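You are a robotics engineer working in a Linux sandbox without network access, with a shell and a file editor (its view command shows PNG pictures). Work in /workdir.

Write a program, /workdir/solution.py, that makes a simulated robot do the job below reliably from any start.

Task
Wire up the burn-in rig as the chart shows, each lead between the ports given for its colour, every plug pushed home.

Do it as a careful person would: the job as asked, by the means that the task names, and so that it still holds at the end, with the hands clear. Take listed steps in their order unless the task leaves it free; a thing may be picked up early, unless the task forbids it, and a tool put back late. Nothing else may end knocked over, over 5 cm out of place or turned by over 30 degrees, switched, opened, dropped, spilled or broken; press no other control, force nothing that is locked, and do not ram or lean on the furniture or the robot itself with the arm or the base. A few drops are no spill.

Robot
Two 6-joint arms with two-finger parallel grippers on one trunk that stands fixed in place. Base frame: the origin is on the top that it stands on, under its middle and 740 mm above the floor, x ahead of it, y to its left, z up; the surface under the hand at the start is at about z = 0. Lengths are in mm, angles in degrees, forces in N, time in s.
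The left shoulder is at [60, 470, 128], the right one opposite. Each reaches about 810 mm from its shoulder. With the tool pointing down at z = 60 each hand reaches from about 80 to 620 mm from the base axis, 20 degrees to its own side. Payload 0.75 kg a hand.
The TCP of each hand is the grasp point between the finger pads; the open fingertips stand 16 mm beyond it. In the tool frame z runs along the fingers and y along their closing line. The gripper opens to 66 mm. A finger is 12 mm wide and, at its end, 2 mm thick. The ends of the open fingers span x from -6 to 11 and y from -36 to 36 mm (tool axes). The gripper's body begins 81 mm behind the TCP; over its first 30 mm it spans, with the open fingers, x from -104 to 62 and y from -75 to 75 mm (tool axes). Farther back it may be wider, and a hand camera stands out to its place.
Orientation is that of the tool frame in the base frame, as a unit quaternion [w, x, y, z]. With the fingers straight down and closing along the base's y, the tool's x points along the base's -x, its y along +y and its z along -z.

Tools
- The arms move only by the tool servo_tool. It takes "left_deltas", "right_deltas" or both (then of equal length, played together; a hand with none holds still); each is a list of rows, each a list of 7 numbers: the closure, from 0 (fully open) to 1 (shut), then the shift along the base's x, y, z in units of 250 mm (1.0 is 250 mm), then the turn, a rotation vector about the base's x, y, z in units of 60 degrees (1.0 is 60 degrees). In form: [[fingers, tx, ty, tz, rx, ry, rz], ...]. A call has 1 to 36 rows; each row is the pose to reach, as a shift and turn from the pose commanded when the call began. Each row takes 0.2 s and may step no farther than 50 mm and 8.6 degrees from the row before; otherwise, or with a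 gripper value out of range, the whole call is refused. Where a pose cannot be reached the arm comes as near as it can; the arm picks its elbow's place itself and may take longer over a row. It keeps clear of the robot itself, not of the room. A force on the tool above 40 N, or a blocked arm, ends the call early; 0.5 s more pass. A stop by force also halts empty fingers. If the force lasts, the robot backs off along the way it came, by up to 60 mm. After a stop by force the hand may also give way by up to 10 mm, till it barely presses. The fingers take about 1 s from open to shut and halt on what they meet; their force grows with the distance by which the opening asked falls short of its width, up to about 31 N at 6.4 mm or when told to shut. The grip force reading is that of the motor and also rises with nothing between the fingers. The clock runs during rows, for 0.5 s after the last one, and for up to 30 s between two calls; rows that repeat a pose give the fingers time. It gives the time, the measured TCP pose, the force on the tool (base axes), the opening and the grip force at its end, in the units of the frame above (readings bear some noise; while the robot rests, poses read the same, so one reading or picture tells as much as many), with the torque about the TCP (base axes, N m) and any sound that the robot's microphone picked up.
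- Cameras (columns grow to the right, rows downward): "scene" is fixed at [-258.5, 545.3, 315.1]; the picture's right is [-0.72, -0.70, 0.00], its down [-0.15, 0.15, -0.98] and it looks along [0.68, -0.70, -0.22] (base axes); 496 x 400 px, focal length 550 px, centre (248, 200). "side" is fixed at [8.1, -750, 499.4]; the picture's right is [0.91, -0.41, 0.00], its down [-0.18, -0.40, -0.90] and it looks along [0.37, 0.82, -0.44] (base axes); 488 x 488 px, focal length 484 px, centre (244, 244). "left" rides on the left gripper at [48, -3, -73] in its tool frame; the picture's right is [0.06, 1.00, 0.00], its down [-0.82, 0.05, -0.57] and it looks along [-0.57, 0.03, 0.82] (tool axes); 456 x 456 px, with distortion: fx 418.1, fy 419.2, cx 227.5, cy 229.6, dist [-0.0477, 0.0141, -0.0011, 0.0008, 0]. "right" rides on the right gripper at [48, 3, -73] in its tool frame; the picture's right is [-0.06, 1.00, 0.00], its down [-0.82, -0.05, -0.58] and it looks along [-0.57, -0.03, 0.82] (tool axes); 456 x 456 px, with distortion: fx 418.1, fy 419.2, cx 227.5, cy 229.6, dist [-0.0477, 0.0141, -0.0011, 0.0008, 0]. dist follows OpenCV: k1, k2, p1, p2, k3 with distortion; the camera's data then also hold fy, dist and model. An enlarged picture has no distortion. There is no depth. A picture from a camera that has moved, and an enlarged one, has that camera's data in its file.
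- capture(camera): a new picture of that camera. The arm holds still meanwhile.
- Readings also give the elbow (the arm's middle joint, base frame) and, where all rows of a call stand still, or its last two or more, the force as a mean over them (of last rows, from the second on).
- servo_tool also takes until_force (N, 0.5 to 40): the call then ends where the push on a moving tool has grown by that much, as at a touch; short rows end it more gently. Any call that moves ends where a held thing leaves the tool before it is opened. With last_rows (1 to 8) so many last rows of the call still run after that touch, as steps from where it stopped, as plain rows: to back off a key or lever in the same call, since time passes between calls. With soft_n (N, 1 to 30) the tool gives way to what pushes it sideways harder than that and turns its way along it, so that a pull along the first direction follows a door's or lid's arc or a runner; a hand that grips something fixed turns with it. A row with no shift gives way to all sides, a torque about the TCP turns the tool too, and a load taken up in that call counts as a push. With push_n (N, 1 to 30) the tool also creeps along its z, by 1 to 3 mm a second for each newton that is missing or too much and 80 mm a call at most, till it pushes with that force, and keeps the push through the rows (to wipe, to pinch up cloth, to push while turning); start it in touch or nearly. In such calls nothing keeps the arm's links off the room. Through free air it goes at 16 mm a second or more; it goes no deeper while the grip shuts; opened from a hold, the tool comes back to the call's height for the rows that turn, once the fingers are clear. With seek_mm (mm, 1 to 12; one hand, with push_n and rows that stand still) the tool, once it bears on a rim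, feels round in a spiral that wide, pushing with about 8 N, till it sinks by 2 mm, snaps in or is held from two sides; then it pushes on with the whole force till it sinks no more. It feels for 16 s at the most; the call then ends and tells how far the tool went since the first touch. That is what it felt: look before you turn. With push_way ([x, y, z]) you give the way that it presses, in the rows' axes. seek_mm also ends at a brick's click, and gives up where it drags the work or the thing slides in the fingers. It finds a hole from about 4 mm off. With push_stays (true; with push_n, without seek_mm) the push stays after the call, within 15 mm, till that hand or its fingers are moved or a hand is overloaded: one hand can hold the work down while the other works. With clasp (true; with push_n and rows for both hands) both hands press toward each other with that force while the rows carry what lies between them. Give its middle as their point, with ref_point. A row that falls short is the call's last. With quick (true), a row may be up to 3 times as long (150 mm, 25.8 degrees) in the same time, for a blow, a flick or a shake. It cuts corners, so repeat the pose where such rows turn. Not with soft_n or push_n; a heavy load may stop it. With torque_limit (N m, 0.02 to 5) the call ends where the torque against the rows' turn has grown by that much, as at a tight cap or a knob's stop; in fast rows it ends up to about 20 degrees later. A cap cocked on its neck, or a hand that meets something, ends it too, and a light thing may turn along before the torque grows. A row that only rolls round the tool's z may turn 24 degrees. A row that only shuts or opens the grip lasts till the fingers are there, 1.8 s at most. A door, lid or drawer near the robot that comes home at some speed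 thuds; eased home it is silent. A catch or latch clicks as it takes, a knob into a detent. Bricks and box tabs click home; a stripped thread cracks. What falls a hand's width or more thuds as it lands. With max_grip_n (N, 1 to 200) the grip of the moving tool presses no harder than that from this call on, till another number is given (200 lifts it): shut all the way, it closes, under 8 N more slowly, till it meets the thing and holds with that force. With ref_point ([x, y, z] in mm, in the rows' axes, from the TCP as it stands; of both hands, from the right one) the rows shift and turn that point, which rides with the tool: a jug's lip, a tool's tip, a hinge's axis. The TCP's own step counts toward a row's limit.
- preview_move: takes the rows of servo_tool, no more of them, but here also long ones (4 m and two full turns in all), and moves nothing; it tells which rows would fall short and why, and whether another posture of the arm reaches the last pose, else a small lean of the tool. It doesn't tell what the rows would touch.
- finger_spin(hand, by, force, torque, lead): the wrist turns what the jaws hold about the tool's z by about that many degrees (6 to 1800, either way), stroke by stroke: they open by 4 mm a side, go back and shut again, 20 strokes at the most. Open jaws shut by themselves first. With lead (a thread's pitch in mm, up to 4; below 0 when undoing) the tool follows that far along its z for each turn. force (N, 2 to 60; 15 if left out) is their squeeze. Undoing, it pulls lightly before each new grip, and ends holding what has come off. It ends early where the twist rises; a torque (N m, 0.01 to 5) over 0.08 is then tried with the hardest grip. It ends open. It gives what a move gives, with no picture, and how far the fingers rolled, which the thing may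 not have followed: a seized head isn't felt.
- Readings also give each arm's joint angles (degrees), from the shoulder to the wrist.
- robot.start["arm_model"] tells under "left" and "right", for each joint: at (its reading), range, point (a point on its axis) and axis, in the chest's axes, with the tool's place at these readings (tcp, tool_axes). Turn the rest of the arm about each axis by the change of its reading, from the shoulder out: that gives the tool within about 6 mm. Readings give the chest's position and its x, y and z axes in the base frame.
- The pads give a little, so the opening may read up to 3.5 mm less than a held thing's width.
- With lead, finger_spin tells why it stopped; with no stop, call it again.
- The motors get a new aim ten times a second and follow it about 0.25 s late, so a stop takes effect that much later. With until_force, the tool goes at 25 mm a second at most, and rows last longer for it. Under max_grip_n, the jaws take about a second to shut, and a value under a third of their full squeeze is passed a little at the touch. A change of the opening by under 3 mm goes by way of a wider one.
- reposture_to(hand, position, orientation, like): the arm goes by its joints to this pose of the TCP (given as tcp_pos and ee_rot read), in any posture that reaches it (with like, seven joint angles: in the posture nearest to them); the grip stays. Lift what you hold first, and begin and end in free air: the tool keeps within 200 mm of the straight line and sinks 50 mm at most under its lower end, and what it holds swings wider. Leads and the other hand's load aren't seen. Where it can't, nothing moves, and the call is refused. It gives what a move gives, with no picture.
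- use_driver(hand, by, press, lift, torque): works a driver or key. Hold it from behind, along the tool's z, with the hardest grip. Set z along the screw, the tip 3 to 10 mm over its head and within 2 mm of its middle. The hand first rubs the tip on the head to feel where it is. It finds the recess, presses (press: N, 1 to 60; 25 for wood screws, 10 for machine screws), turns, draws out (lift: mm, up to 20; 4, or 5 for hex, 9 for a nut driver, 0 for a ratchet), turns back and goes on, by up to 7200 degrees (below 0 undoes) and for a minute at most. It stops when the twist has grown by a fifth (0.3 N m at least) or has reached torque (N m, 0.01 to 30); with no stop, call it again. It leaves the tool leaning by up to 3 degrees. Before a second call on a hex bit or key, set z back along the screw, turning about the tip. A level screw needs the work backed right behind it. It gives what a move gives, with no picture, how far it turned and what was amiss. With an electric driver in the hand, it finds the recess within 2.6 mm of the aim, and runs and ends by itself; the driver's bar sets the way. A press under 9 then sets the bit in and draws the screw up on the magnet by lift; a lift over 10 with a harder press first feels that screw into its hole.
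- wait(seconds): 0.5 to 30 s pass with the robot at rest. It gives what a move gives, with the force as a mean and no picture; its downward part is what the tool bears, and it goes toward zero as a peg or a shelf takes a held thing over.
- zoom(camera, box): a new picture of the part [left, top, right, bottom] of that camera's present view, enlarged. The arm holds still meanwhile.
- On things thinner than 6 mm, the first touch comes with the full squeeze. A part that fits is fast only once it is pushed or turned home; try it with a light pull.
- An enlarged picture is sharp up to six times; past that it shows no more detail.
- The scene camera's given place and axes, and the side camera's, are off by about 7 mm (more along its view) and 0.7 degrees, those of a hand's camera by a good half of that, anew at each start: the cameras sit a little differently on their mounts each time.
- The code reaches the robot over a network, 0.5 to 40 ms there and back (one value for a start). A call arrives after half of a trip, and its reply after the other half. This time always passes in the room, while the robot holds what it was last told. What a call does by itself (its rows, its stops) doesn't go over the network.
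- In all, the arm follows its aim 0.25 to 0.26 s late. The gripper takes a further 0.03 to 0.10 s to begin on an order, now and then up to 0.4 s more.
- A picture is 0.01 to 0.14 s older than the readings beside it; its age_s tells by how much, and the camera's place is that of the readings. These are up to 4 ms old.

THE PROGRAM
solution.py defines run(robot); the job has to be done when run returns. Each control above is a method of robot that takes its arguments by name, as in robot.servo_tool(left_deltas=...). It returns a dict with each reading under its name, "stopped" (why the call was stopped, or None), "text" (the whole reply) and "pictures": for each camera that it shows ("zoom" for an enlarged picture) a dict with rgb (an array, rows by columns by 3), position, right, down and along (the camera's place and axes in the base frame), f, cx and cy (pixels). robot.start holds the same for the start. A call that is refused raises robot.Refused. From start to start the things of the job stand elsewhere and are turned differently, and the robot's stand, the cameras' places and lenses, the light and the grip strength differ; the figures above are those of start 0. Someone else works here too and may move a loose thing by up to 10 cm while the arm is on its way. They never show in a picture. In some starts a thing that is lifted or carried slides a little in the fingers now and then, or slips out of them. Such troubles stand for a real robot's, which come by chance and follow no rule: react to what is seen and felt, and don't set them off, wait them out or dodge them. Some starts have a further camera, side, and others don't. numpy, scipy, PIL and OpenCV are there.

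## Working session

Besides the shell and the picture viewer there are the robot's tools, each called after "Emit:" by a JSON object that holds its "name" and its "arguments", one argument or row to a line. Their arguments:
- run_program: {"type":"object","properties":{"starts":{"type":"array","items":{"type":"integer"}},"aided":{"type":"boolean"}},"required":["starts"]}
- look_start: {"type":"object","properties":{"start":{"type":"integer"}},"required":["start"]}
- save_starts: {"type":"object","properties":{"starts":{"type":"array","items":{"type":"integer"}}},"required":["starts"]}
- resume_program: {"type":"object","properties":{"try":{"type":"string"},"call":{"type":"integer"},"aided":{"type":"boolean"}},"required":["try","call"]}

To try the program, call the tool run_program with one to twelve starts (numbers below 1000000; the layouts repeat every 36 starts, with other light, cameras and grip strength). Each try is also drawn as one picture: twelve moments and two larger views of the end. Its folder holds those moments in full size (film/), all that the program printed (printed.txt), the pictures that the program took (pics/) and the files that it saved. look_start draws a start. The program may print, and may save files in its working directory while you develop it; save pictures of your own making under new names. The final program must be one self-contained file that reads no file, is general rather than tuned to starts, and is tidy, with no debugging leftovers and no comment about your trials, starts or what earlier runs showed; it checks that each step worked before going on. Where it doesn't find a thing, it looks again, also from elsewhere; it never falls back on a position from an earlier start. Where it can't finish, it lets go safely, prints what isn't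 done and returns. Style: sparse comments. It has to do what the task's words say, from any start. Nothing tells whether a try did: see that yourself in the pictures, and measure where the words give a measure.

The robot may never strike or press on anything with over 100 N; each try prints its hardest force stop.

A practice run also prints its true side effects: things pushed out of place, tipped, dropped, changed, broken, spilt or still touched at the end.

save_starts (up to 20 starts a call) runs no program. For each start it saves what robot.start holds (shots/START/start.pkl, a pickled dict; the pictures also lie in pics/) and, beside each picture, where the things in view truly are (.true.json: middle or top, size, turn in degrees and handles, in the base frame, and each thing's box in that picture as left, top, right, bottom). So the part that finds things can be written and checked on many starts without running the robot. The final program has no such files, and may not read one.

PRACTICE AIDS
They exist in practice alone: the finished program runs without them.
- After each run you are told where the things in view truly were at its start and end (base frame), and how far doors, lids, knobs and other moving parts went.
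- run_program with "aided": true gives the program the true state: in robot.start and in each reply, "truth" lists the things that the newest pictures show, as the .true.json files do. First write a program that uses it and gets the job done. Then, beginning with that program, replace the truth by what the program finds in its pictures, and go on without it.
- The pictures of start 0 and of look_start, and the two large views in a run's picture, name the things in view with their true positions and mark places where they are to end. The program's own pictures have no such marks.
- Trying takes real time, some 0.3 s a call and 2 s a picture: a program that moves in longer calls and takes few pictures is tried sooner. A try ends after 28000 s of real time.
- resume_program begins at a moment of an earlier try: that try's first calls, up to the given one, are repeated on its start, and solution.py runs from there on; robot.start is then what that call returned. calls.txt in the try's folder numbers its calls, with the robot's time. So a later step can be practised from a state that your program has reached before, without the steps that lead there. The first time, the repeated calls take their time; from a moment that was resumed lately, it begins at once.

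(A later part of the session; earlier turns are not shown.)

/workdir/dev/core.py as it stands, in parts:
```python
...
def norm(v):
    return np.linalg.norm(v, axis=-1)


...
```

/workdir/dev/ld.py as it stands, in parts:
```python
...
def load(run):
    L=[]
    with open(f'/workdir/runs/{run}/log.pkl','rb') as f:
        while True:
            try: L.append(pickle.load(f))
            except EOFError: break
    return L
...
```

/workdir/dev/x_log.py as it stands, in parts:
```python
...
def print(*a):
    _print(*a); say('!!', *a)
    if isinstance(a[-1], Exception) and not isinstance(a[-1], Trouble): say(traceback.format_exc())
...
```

View /workdir/v/f.png

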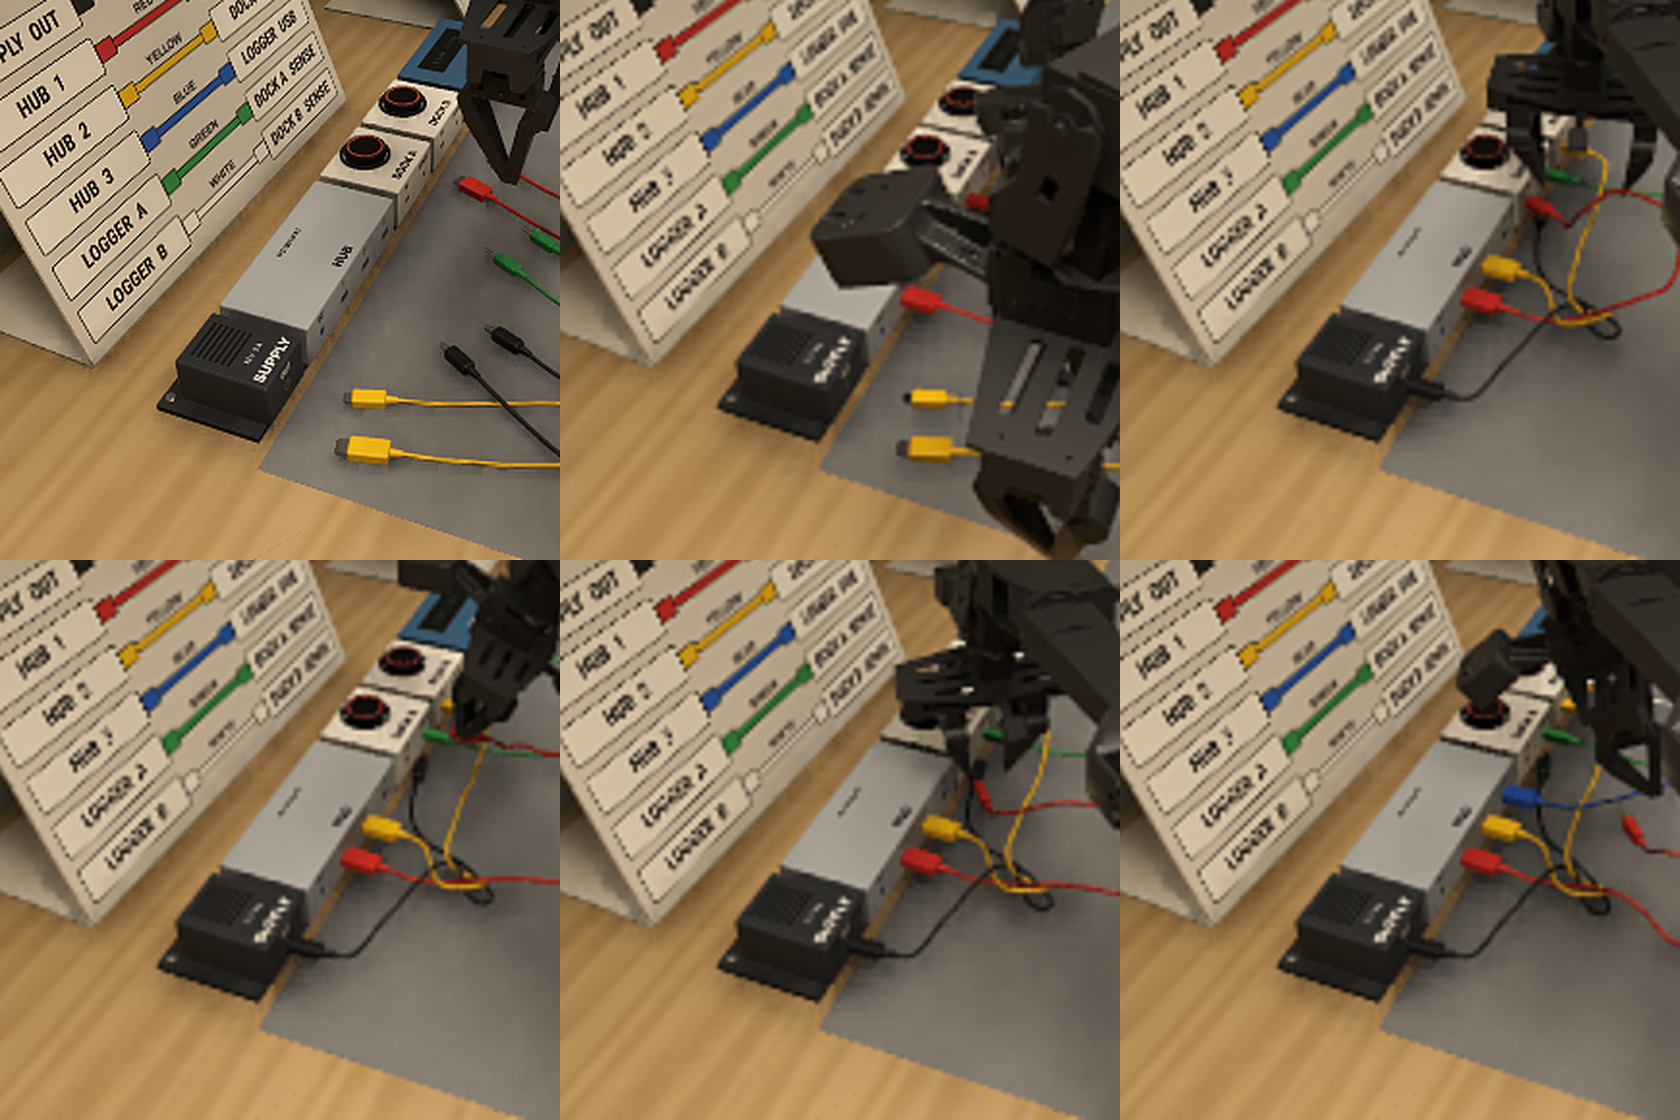

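```bash
cd /workdir && cat > dev/y1.py <<'E'
import sys,glob,json,re,numpy as np,cv2
run=sys.argv[1]; d=f'/workdir/runs/{run}'
calls={int(l.split()[0]):l.split()[1:] for l in open(d+'/calls.txt')}
pics=sorted((int(re.match(r'(\d+)',f.split('/')[-1])[1]),f) for f in glob.glob(d+'/pics/*.png'))
if len(sys.argv)==4 and sys.argv[2]=='list':
    a,b=map(int,sys.argv[3].split('-'))
    for n,f in pics:
        if a<=n<=b:
            j=json.load(open(f[:-3]+'json')); p=np.array(j['position']); al=np.array(j['along'])
            at=p+al*(5-p[2])/al[2]
            print(n,calls.get(n-1,[''])[0],f.split('_')[-1][0],at[:2].round().astype(int),int(np.linalg.norm(at-p)),end=' | ')
else:
    ns=list(map(int,sys.argv[2:])); P=dict(pics); ims=[]
    for n in ns:
        im=np.ascontiguousarray(cv2.imread(P[n])[::-1,::-1]); cv2.putText(im,f'{n} {calls[n-1][0]}s',(5,445),0,0.7,(0,255,255),2); ims.append(im)
    while len(ims)%4: ims.append(0*ims[0])
    cv2.imwrite('/workdir/v/f.png',np.vstack([np.hstack(ims[k:k+4]) for k in range(0,len(ims),4)]))
E
cat runs/037_start922467/pics/004_left.json | head -c 600; python3 dev/y1.py 037_start922467 list 215-560
```

```text
{"position": [252.6, 154.4, 129.9], "right": [0.0817, 0.9949, -0.0598], "down": [0.5102, 0.0098, 0.86], "along": [0.8562, -0.1007, -0.5067], "f": 418.1, "cx": 227.5, "cy": 229.6, "fy": 419.2, "dist": [-0.0477, 0.0141, -0.0011, 0.0008, 0], "model": "radial", "age_s": 0.11}217 371.4 r [429 -61] 318 | 219 376.6 r [ 299 -106] 367 | 221 378.2 r [ 264 -338] 370 | 224 382.1 r [ 409 -355] 310 | 226 384.3 r [ 419 -210] 314 | 229 391.0 l [424  80] 329 | 231 394.6 l [303  45] 379 | 233 398.1 l [325 254] 377 | 235 405.4 l [421 282] 322 | 239 411.8 r [369 -23] 183 | 241 416.2 r [371 -59] 194 | 243 417.3 r [361 -47] 177 | 245 420.0 r [401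 -75] 177 | 254 433.5 r [ 484 -264] 149 | 265 448.9 r [360  10] 179 | 267 451.3 r [383  20] 183 | 269 453.8 r [377  53] 182 | 271 456.0 r [387 -30] 180 | 273 459.6 r [396 -33] 185 | 276 463.8 r [400   0] 183 | 278 466.3 r [418  48] 176 | 290 488.9 r [483 -76] 149 | 306 516.6 r [428 -61] 318 | 308 518.8 r [ 299 -106] 367 | 311 521.1 r [ 266 -336] 370 | 313 523.7 r [ 407 -355] 310 | 315 528.9 r [ 419 -210] 314 | 318 531.1 l [429  77] 331 | 320 534.6 l [303  48] 378 | 322 536.9 l [324 255] 377 | 324 538.9 l [421 281] 322 | 327 554.9 l [434 182] 180 | 329 557.6 l [453 178] 208 | 331 561.1 l [430 214] 189 | 333 565.5 l [473 226] 178 | 347 585.0 l [428  77] 332 | 349 587.3 l [302  46] 378 | 351 589.9 l [325 255] 377 | 353 597.3 l [421 281] 322 | 356 600.8 r [427 -63] 316 | 358 603.5 r [ 298 -106] 365 | 360 609.5 r [ 266 -336] 371 | 362 612.3 r [ 408 -355] 310 | 365 615.5 r [ 419 -210] 314 | 368 622.6 l [411 228] 182 | 370 624.5 l [432 231] 209 | 372 627.6 l [397 259] 191 | 374 630.5 l [439 279] 177 | 383 642.2 l [486  86] 153 | 396 659.6 r [382 -23] 183 | 399 662.1 r [374 -56] 197 | 401 677.1 r [363 -41] 172 | 403 680.6 r [356 -75] 158 | 412 704.0 r [ 473 -119] 132 | 426 730.5 r [426 -62] 316 | 428 733.6 r [ 300 -106] 367 | 430 736.3 r [ 265 -337] 372 | 432 738.5 r [ 407 -355] 310 | 434 740.8 r [ 421 -208] 314 | 437 751.5 l [427  79] 330 | 439 754.8 l [302  46] 378 | 441 759.2 l [326 255] 377 | 443 761.5 l [421 281] 323 | 447 766.4 r [431 -24] 183 | 449 768.7 r [430 -57] 192 | 451 771.7 r [416 -53] 178 | 454 777.3 l [406   3] 185 | 456 779.5 l [443 -11] 196 | 458 781.6 l [429 -53] 195 | 461 792.2 l [491 -13] 186 | 472 810.2 l [483 230] 155 | 482 823.8 l [394 -18] 187 | 484 826.9 l [437 -40] 187 | 487 833.4 l [428 -78] 201 | 489 836.9 l [429  78] 334 | 491 839.6 l [302  46] 378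 | 493 841.5 l [327 256] 377 | 495 844.2 l [421 281] 322 | 498 847.4 r [426 -62] 317 | 500 851.3 r [ 299 -107] 366 | 502 854.2 r [ 265 -336] 371 | 504 858.3 r [ 407 -354] 310 | 506 861.5 r [ 418 -210] 313 | 508 864.6 r [487   7] 210 | 511 871.2 r [523 -27] 226 | 513 873.9 r [496 -41] 205 | 515 876.0 r [529   3] 192 | 530 896.2 r [ 471 -243] 193 | 532 908.2 r [ 485 -270] 205 | 534 910.9 r [ 472 -108] 194 | 536 913.4 r [ 482 -134] 200 | 550 937.2 r [475 -38] 199 | 552 940.8 r [483 -62] 199 | 555 943.1 l [470  91] 201 | 557 945.1 l [481 117] 209 | 559 950.2 l [471 212] 200 | 
```

```bash
cd /workdir && python3 dev/y1.py 037_start922467 233 322 333 347 351 374 383 396 401 403 412 437 447 454 461 472
```

```text
(no output)
```

View /workdir/v/f.png

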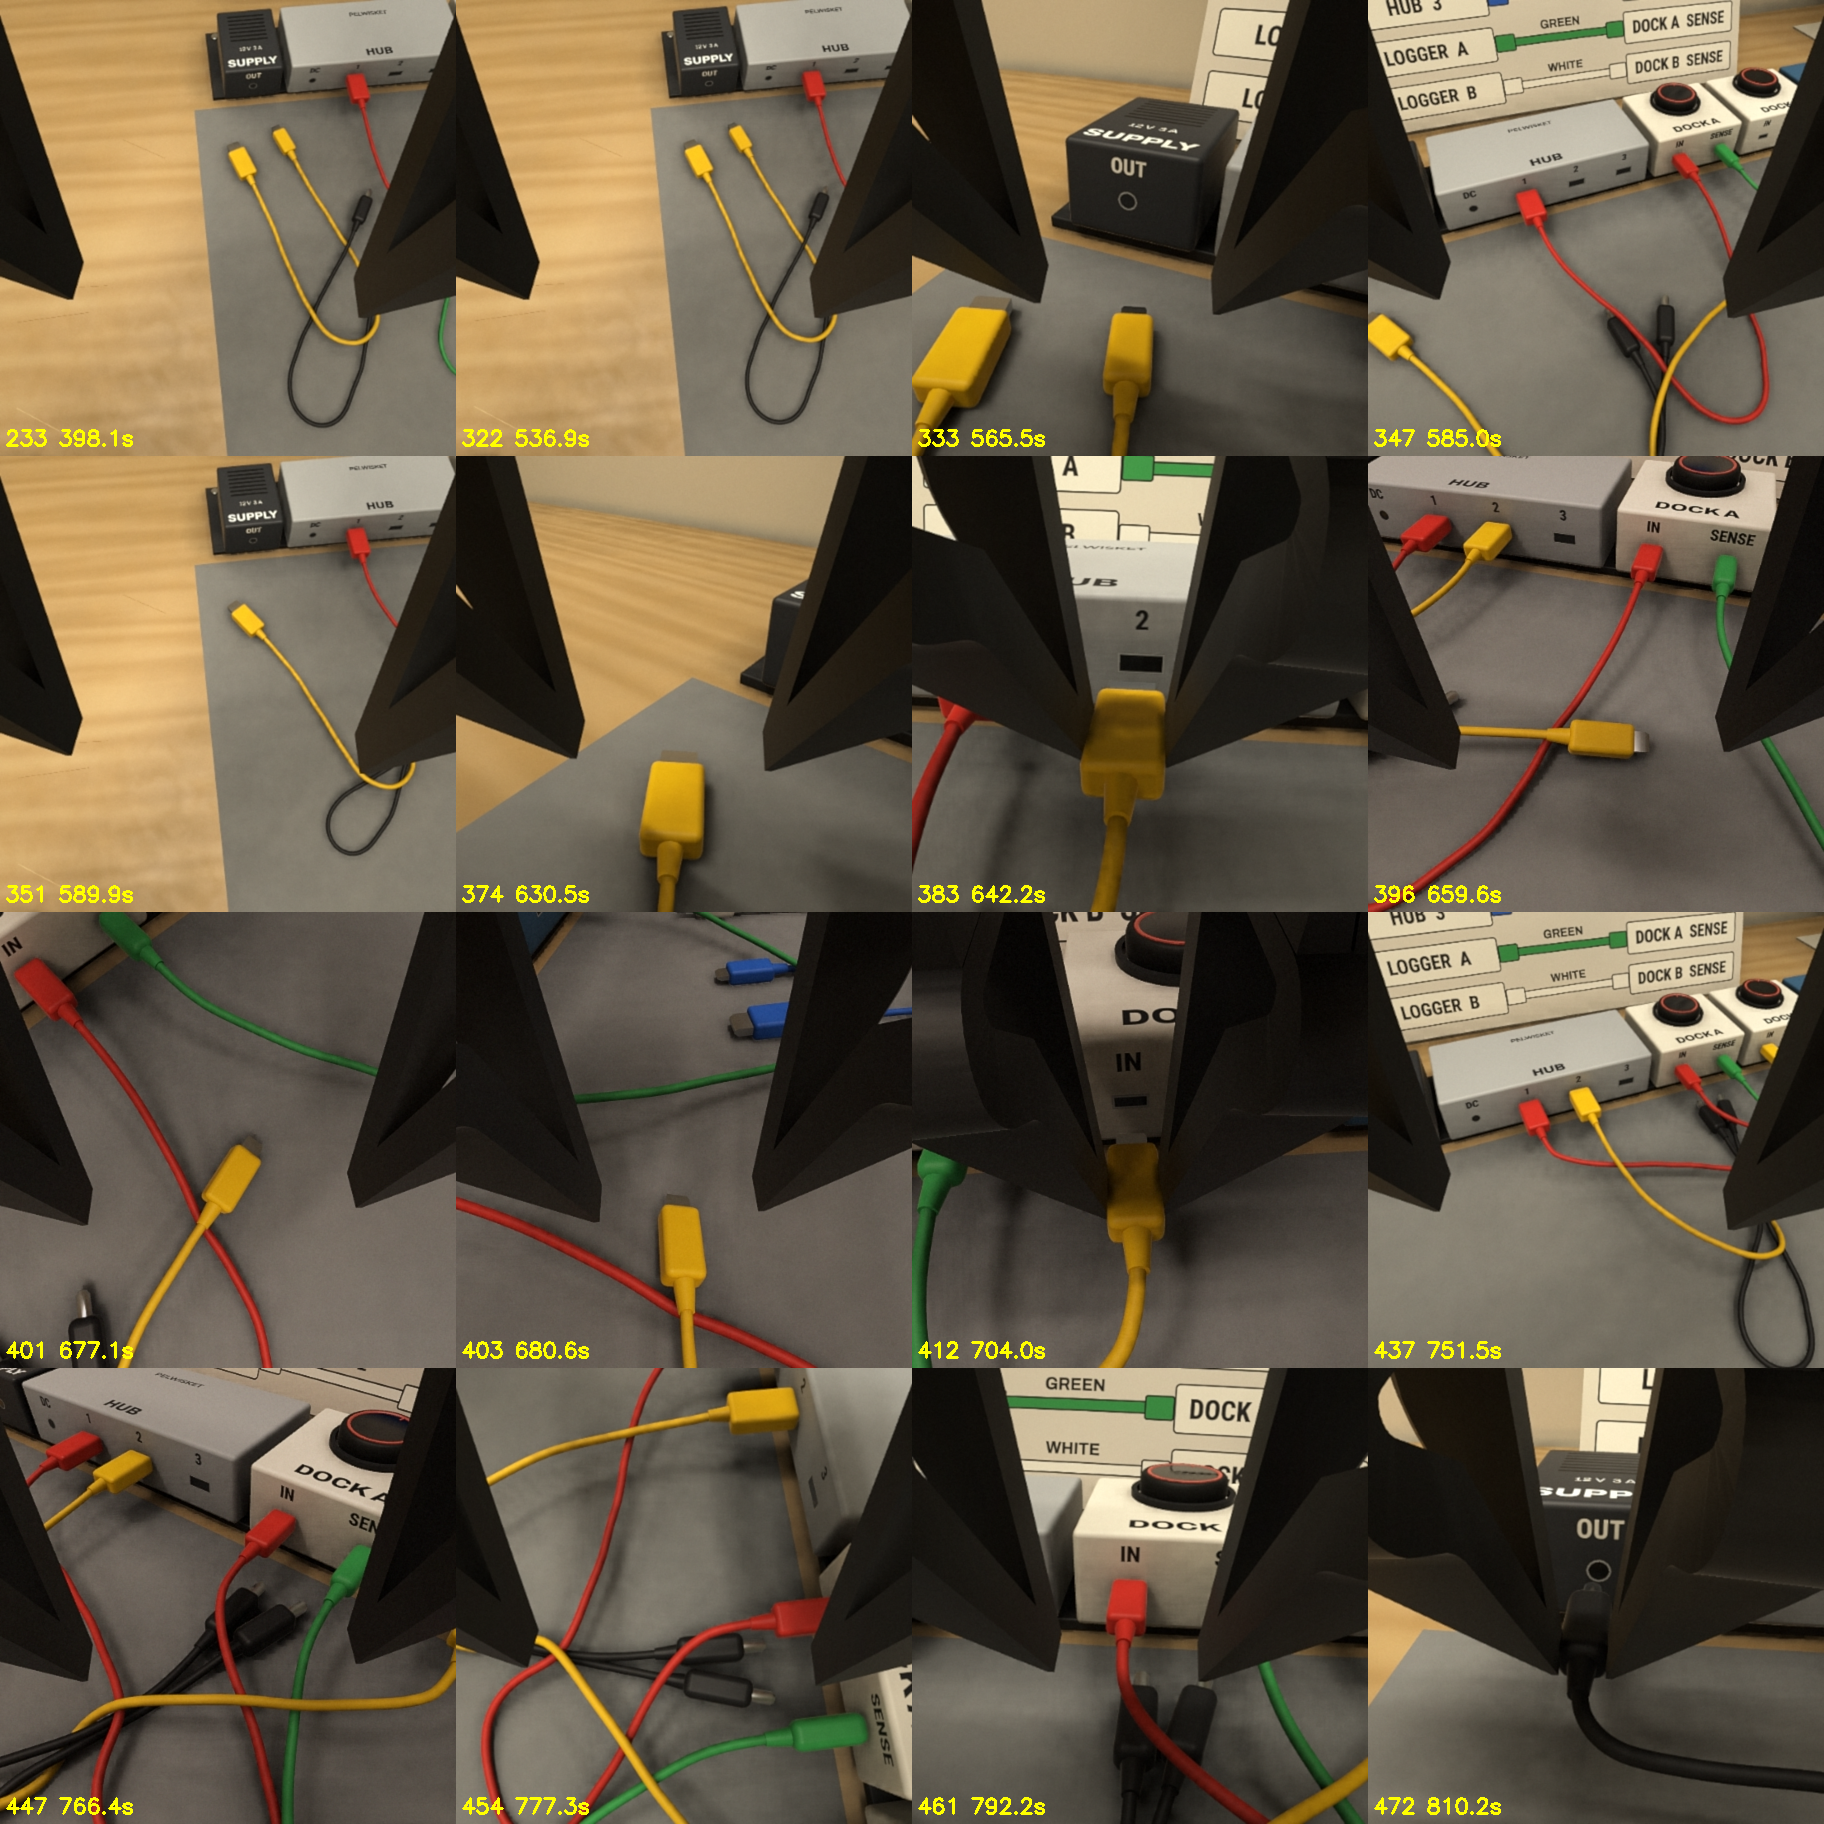

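```bash
cd /workdir && for d in runs/*; do s=${d##*start}; if [ $((s % 36)) -eq 3 ]; then echo $d $(wc -l < $d/calls.txt) $(ls $d | tr '\n' ' '); fi; done; python3 dev/y1.py 037_start922467 list 560-1000
```

```text
runs/012_start3 27 calls.txt film film.png log.pkl pics printed.txt say.txt solution.py
runs/013_start3 1126 calls.txt film film.png log.pkl pics printed.txt say.txt solution.py
runs/017_start3 1037 calls.txt film film.png log.pkl pics printed.txt say.txt solution.py
runs/018_start3 274 calls.txt film film.png log.pkl pics printed.txt say.txt solution.py
runs/018_start39 293 calls.txt film film.png log.pkl pics printed.txt say.txt solution.py
runs/018_start75 281 calls.txt film film.png log.pkl pics printed.txt say.txt solution.py
runs/023_start111 975 calls.txt film film.png log.pkl pics printed.txt say.txt solution.py
runs/024_start147 888 calls.txt film film.png log.pkl pics printed.txt say.txt solution.py
runs/027_start301683 928 calls.txt film film.png pics printed.txt solution.py
runs/029_start301683 1046 calls.txt film film.png log.pkl pics printed.txt say.txt solution.py
runs/037_start922467 2475 calls.txt film film.png pics printed.txt solution.py
561 952.4 l [484 240] 214 | 563 954.7 l [429  79] 333 | 565 957.3 l [302  45] 379 | 567 964.7 l [325 255] 376 | 569 968.4 l [422 282] 323 | 573 973.5 r [428 -60] 316 | 575 980.4 r [ 298 -107] 367 | 577 983.2 r [ 265 -337] 371 | 579 985.5 r [ 408 -354] 310 | 581 988.5 r [ 419 -211] 314 | 583 990.3 r [498 -57] 205 | 585 994.1 r [516 -30] 211 | 587 996.2 r [494 -12] 197 | 589 999.6 r [540 -65] 199 | 600 1013.5 r [428 -60] 318 | 602 1016.0 r [ 299 -106] 366 | 604 1022.8 r [ 265 -336] 370 | 606 1026.5 r [ 406 -354] 309 | 608 1029.0 r [ 419 -210] 314 | 611 1038.0 l [427  80] 330 | 613 1039.3 l [303  46] 379 | 615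 1042.4 l [326 255] 378 | 617 1044.9 l [422 281] 322 | 620 1048.1 r [491  -9] 185 | 622 1051.9 r [508 -23] 199 | 624 1054.0 r [492 -29] 188 | 627 1057.6 r [549  32] 211 | 638 1071.5 r [428 -61] 316 | 640 1074.1 r [ 300 -108] 366 | 642 1086.1 r [ 266 -336] 371 | 644 1088.7 r [ 409 -355] 310 | 646 1091.2 r [ 418 -211] 313 | 649 1097.0 l [427  80] 330 | 651 1099.8 l [303  46] 379 | 653 1102.1 l [325 256] 377 | 655 1105.0 l [421 282] 321 | 658 1108.2 r [489  -9] 185 | 660 1110.7 r [506 -26] 198 | 662 1112.8 r [493 -30] 188 | 665 1118.5 r [549  32] 212 | 676 1132.7 r [426 -61] 316 | 678 1140.4 r [ 297 -107] 366 | 680 1144.1 r [ 265 -337] 370 | 682 1146.7 r [ 407 -354] 309 | 684 1149.2 r [ 418 -210] 314 | 687 1155.2 l [426  81] 329 | 689 1158.3 l [303  46] 379 | 691 1160.9 l [326 255] 377 | 693 1163.0 l [422 282] 323 | 696 1167.6 r [490 -12] 187 | 698 1169.8 r [507 -28] 201 | 700 1173.3 r [493 -34] 189 | 703 1175.6 r [559 -14] 207 | 714 1189.8 r [425 -62] 316 | 716 1201.5 r [ 299 -107] 366 | 718 1204.1 r [ 265 -336] 371 | 720 1206.6 r [ 407 -355] 309 | 722 1211.8 r [ 419 -209] 314 | 725 1214.7 l [427  79] 330 | 727 1217.0 l [302  46] 379 | 729 1219.9 l [324 256] 376 | 731 1221.8 l [422 281] 323 | 734 1226.1 r [491  -8] 186 | 736 1228.2 r [502 -27] 195 | 738 1231.7 r [493 -31] 187 | 740 1234.0 r [556 -37] 204 | 752 1257.4 r [428 -62] 317 | 754 1260.7 r [ 298 -106] 366 | 756 1264.2 r [ 265 -336] 371 | 758 1271.3 r [ 406 -354] 309 | 760 1272.5 r [ 419 -210] 314 | 763 1276.6 l [425  80] 329 | 765 1278.7 l [303  46] 379 | 767 1283.2 l [325 257] 377 | 769 1285.0 l [423 282] 324 | 772 1289.7 r [489 -11] 186 | 774 1292.6 r [503 -29] 195 | 776 1295.3 r [492 -33] 187 | 778 1298.0 r [552 -70] 214 | 790 1313.1 r [429 -59] 319 | 792 1316.2 r [ 300 -107] 367 | 794 1318.3 r [ 264 -336] 371 |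 796 1321.9 r [ 407 -355] 308 | 798 1324.1 r [ 420 -210] 314 | 801 1332.6 l [427  79] 330 | 803 1335.2 l [304  46] 379 | 805 1337.8 l [326 256] 377 | 807 1342.9 l [421 282] 321 | 809 1344.2 l [430  48] 186 | 811 1347.1 l [445  44] 189 | 813 1350.2 l [458  10] 193 | 815 1353.1 l [492 -24] 186 | 825 1371.5 l [495 -10] 155 | 840 1391.2 l [430  79] 334 | 842 1393.6 l [304  46] 379 | 844 1396.1 l [325 254] 377 | 846 1407.1 l [423 282] 323 | 849 1409.7 r [427 -61] 316 | 851 1412.2 r [ 297 -107] 365 | 853 1418.5 r [ 265 -337] 371 | 855 1421.5 r [ 407 -355] 309 | 857 1423.7 r [ 421 -209] 315 | 859 1427.1 r [491 -13] 191 | 861 1429.3 r [506 -33] 200 | 863 1433.7 r [493 -38] 189 | 865 1436.8 r [528 -35] 177 | 885 1469.1 r [427 -61] 317 | 887 1471.2 r [ 299 -107] 366 | 889 1473.5 r [ 265 -336] 371 | 891 1476.1 r [ 407 -354] 310 | 893 1481.3 r [ 420 -209] 314 | 896 1483.5 l [428  80] 331 | 898 1487.1 l [302  46] 378 | 900 1489.3 l [324 256] 376 | 902 1491.4 l [421 280] 323 | 905 1506.8 r [491 -20] 185 | 907 1510.2 r [499 -38] 191 | 909 1515.6 r [492 -42] 187 | 911 1516.9 r [550  14] 213 | 923 1532.6 r [ 475 -240] 195 | 925 1535.3 r [ 482 -270] 202 | 927 1537.1 r [ 472 -107] 195 | 929 1541.6 r [ 482 -134] 200 | 931 1544.2 r [476 -38] 199 | 933 1547.8 r [483 -64] 199 | 936 1555.5 l [472  91] 201 | 938 1558.1 l [480 118] 209 | 940 1561.6 l [472 212] 200 | 942 1566.4 l [483 240] 213 | 944 1569.5 l [428  79] 333 | 946 1571.8 l [302  46] 378 | 948 1574.2 l [325 255] 378 | 950 1578.4 l [422 282] 323 | 953 1581.5 r [426 -62] 315 | 955 1584.2 r [ 298 -107] 366 | 957 1586.9 r [ 265 -337] 370 | 959 1589.2 r [ 406 -354] 309 | 961 1591.4 r [ 419 -209] 313 | 964 1596.0 r [ 393 -329] 174 | 966 1599.5 r [ 398 -349] 192 | 968 1601.7 r [ 409 -312] 182 | 970 1603.8 r [ 447 -307] 172 | 978 1613.5 r [ 481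 -304] 147 | 990 1643.3 r [ 374 -252] 176 | 992 1646.4 r [ 389 -258] 193 | 994 1648.7 r [ 365 -225] 187 | 996 1651.0 r [ 373 -284] 176 | 998 1653.3 r [ 375 -305] 196 | 1000 1655.7 r [ 397 -274] 185 | 
```

```bash
cd /workdir && python3 dev/y1.py 037_start922467 482 484 489 508 515 550 563 583 620 734 801 815 825 840 859 944; for r in 023_start111 024_start147 029_start301683; do echo == $r; grep -E "PLAN|under|SEATED|LAY|NUDGE|!!" runs/$r/say.txt | cut -c1-150 | grep -v "SEATED" | head -48; done
```

```text
== 023_start111
[98s v25] !! the chart could not be read
[98s v25] !! CHART {'black': (), 'red': (), 'yellow': (), 'blue': (), 'green': (), 'white': ()}
[123s v34]   under bla<yel:0/2 yel<bla:0/2
[123s v34] PLAN blac(-132,134,-23) HUB DC park outlook 4.0 real 251
[172s v38]   LAY blac(-133,117,-28,m0.00)
[199s v47]   under bla<yel:0/2 yel<bla:0/2
[199s v47] PLAN blac(-102,166,-31) SUPPLY OUT park outlook 3.3 real 387
[240s v51]   LAY blac(-136,169,-26,m0.00)
[268s v60]   under bla<yel:0/2 yel<bla:0/2
[268s v60] PLAN reda(-46,-45,-21) HUB 1  outlook 3.5 real 513
[300s v64]   !! blocked [-49.2 -43.3  19. ] [ 1.1 -1.8  5.9 -0.5 -0.2 -0.1] [-2.4  2.8  0.3]
[325s v65] PLAN redc(-63,-94,-36,m0.00) DOCK A IN  outlook 3.5 real 589
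[392s v79]   under bla<yel:0/2 yel<bla:0/2 gre<red:-1/1
[392s v79] PLAN grek(-126,6,-27) LOGGER A  outlook 4.4 real 717
[442s v84] PLAN grek(-114,80,58,m0.00) DOCK A SENSE  outlook 3.4 real 793
[521s v101]   under bla<yel:0/2 yel<bla:0/2 blu<gre:-1/1
[521s v101] PLAN yelc(-54,229,18) DOCK B IN  outlook 2.9 real 924
[556s v105]   LAY yelc(-121,10,-38,m0.00)
[599s v117] survey blac(-134,97,-29) yela(-77,268,32) yelc(-122,13,-72) blua(-145,-115,20) bluc(-127,-157,20) whik(-97,-231,15) whik(-83,-276,15) !! m
[599s v117]   under red<yel:1/1 blu<gre:-1/1
[599s v117] PLAN blac(-134,97,-29) SUPPLY OUT  outlook 2.8 real 1050
[646s v122]   !! push failed
[658s v123]   !! push failed
[671s v124] PLAN blac(-143,101,-57,m0.00) HUB DC  outlook 4.0 real 1223
[714s v132]   in hand [0. 0. 0. 0. 0. 0.] !! unsure 
[722s v132]   LAY blac(-52,218,-45,m0.00)
[752s v141]   under bla<red:-1/1 bla<yel:1/3 yel<bla:0/2 yel<red:0/2 blu<gre:-1/1
[752s v141] PLAN blac(-52,217,-32) HUB DC  outlook 8.2 real 1383
[829s v155]   under bla<yel:1/1 yel<bla:1/3 yel<red:0/2 blu<gre:-1/1
[829s v155] PLAN yelc(-46,161,-74) DOCK B IN park outlook 6.8 real 1513
[857s v159]   NUDGE
[861s v159]   LAY yelc(-71,139,-70,m-0.00)
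[890s v168]   under bla<yel:1/1 yel<bla:1/3 yel<red:0/2 blu<gre:-1/1
[890s v168] PLAN yelc(-49,148,-72) DOCK B IN park outlook 5.6 real 1632
[918s v172]   NUDGE
[921s v172]   LAY yelc(-76,148,-70,m-0.01)
[950s v181]   under bla<yel:1/1 yel<bla:1/3 yel<red:0/2 blu<gre:-1/1
[950s v181] PLAN yelc(-58,145,-77) DOCK B IN  outlook 4.2 real 1774
[995s v185]   LAY yelc(-51,117,-63,m0.00)
[1027s v194]   under bla<yel:0/4 yel<red:-1/3 blu<gre:-1/1
[1027s v194] PLAN yelc(-51,120,-66) DOCK B IN  outlook 2.5 real 1908
[1064s v198]   LAY yelc(-132,47,-56,m0.00)
[1093s v207]   under bla<yel:1/1 red<yel:-1/1 yel<bla:1/1 yel<red:-1/1 blu<gre:-1/1
[1093s v207] PLAN yela(-18,295,-12) HUB 2  outlook 1.5 real 2036
[1138s v212] PLAN yelc(-127,55,-77,m0.00) DOCK B IN  outlook 1.5 real 2108
[1174s v216]   LAY yelc(-98,-6,-62,m0.00)
[1204s v225]   under bla<yel:1/1 red<yel:-2/4 yel<bla:1/1 yel<red:-1/1 blu<gre:-1/1
[1204s v225] PLAN yelc(-97,-4,-83) DOCK B IN  outlook 1.5 real 2209
== 024_start147
[128s v38]   under bla<yel:0/2 yel<bla:0/2
[128s v38] PLAN blac(-132,134,-23) HUB DC park outlook 4.0 real 270
[178s v42]   LAY blac(-133,117,-28,m0.00)
[206s v51]   under bla<yel:0/2 yel<bla:0/2
[206s v51] PLAN blac(-102,166,-32) SUPPLY OUT park outlook 3.3 real 402
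[248s v55]   LAY blac(-137,169,-28,m0.00)
[276s v64]   under bla<yel:0/2 yel<bla:0/2
[276s v64] PLAN reda(-46,-45,-21) HUB 1  outlook 3.4 real 518
[333s v69] PLAN redc(-64,-94,-36,m0.00) DOCK A IN  outlook 3.4 real 616
[404s v83]   under bla<yel:0/2 yel<bla:0/2 gre<red:-1/1
[404s v83] PLAN grek(-126,6,-27) LOGGER A  outlook 4.3 real 760
[460s v88] PLAN grek(-114,80,58,m0.00) DOCK A SENSE  outlook 3.3 real 847
[543s v105]   under bla<yel:0/2 yel<bla:0/2 blu<gre:-1/1
[543s v105] PLAN yelc(-52,228,17) DOCK B IN  outlook 3.4 real 1007
[581s v109]   LAY yelc(-121,10,-38,m0.00)
[609s v118]   under bla<red:0/2 bla<yel:0/4 red<yel:0/2 yel<bla:0/2 blu<gre:-1/1
[609s v118] PLAN blac(-133,114,2) SUPPLY OUT park outlook 4.2 real 1135
[656s v122]   LAY blac(-168,177,9,m0.00)
[684s v131]   under bla<yel:0/2 red<yel:1/1 yel<bla:0/2 blu<gre:-1/1
[684s v131] PLAN yela(-102,265,8) HUB 2  outlook 1.6 real 1293
[743s v136] PLAN yelc(-175,86,-99,m0.00) DOCK B IN  outlook 1.2 real 1380
[850s v156]   under bla<yel:0/2 red<bla:0/2 yel<bla:-1/1 blu<gre:-1/1
[850s v156] PLAN blac(-189,13,-118) SUPPLY OUT  outlook 2.8 real 1591
[876s v160]   !! blocked [-188.3    7.7   18.5] [ 2.7 -1.3  4.3 -0.5 -0.5 -0. ] [ 2.3 -1.2  6.2]
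[894s v160]   LAY blac(-220,112,38,m0.00)
[923s v169]   under bla<yel:-2/2 red<bla:0/4 yel<bla:-2/2 blu<gre:-1/1
[923s v169] PLAN blac(-195,-2,-113) SUPPLY OUT  outlook 2.2 real 1749
[979s v174] PLAN blac(-237,83,-83,m0.00) HUB DC  outlook 1.7 real 1884
[989s v177] !! unseen in inspect
[1015s v186]   under red<bla:0/2 blu<gre:-1/1
[1015s v186] PLAN blac(-155,247,4) HUB DC  outlook 0.9 real 1944
[1091s v200]   under blu<gre:-1/1
[1091s v200] PLAN blua(-146,-114,21) HUB 3  outlook 0.8 real 2100
[1133s v205] PLAN bluc(-138,-186,-57,m0.00) LOGGER USB  outlook 1.2 real 2219
[1168s v212] !! Trying again: the fingers closed to 1.6 mm on the blue plug
[1198s v221]   under red<blu:-1/1 yel<blu:-1/1 blu<gre:-1/1 gre<blu:-1/3
[1198s v221] PLAN bluc(-91,-222,-86) LOGGER USB  outlook 1.5 real 2373
[1232s v225]   LAY bluc(-48,-119,-31,m0.00)
[1261s v234]   under red<blu:-1/1 yel<blu:-1/1 blu<gre:-1/1 gre<blu:-2/2
[1261s v234] PLAN bluc(-18,-137,-26) LOGGER USB  outlook 0.5 real 2474
[1335s v248]   under
[1335s v248] PLAN whik(-106,-248,3) DOCK B SENSE  outlook 0.0 real 2584
[1385s v253] PLAN whik(-90,-298,-39,m0.00) LOGGER B  outlook 0.2 real 2695
== 029_start301683
[1652s v25]   !! port DOCK A IN kept
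[1674s v27]   !! port DOCK B IN kept
```

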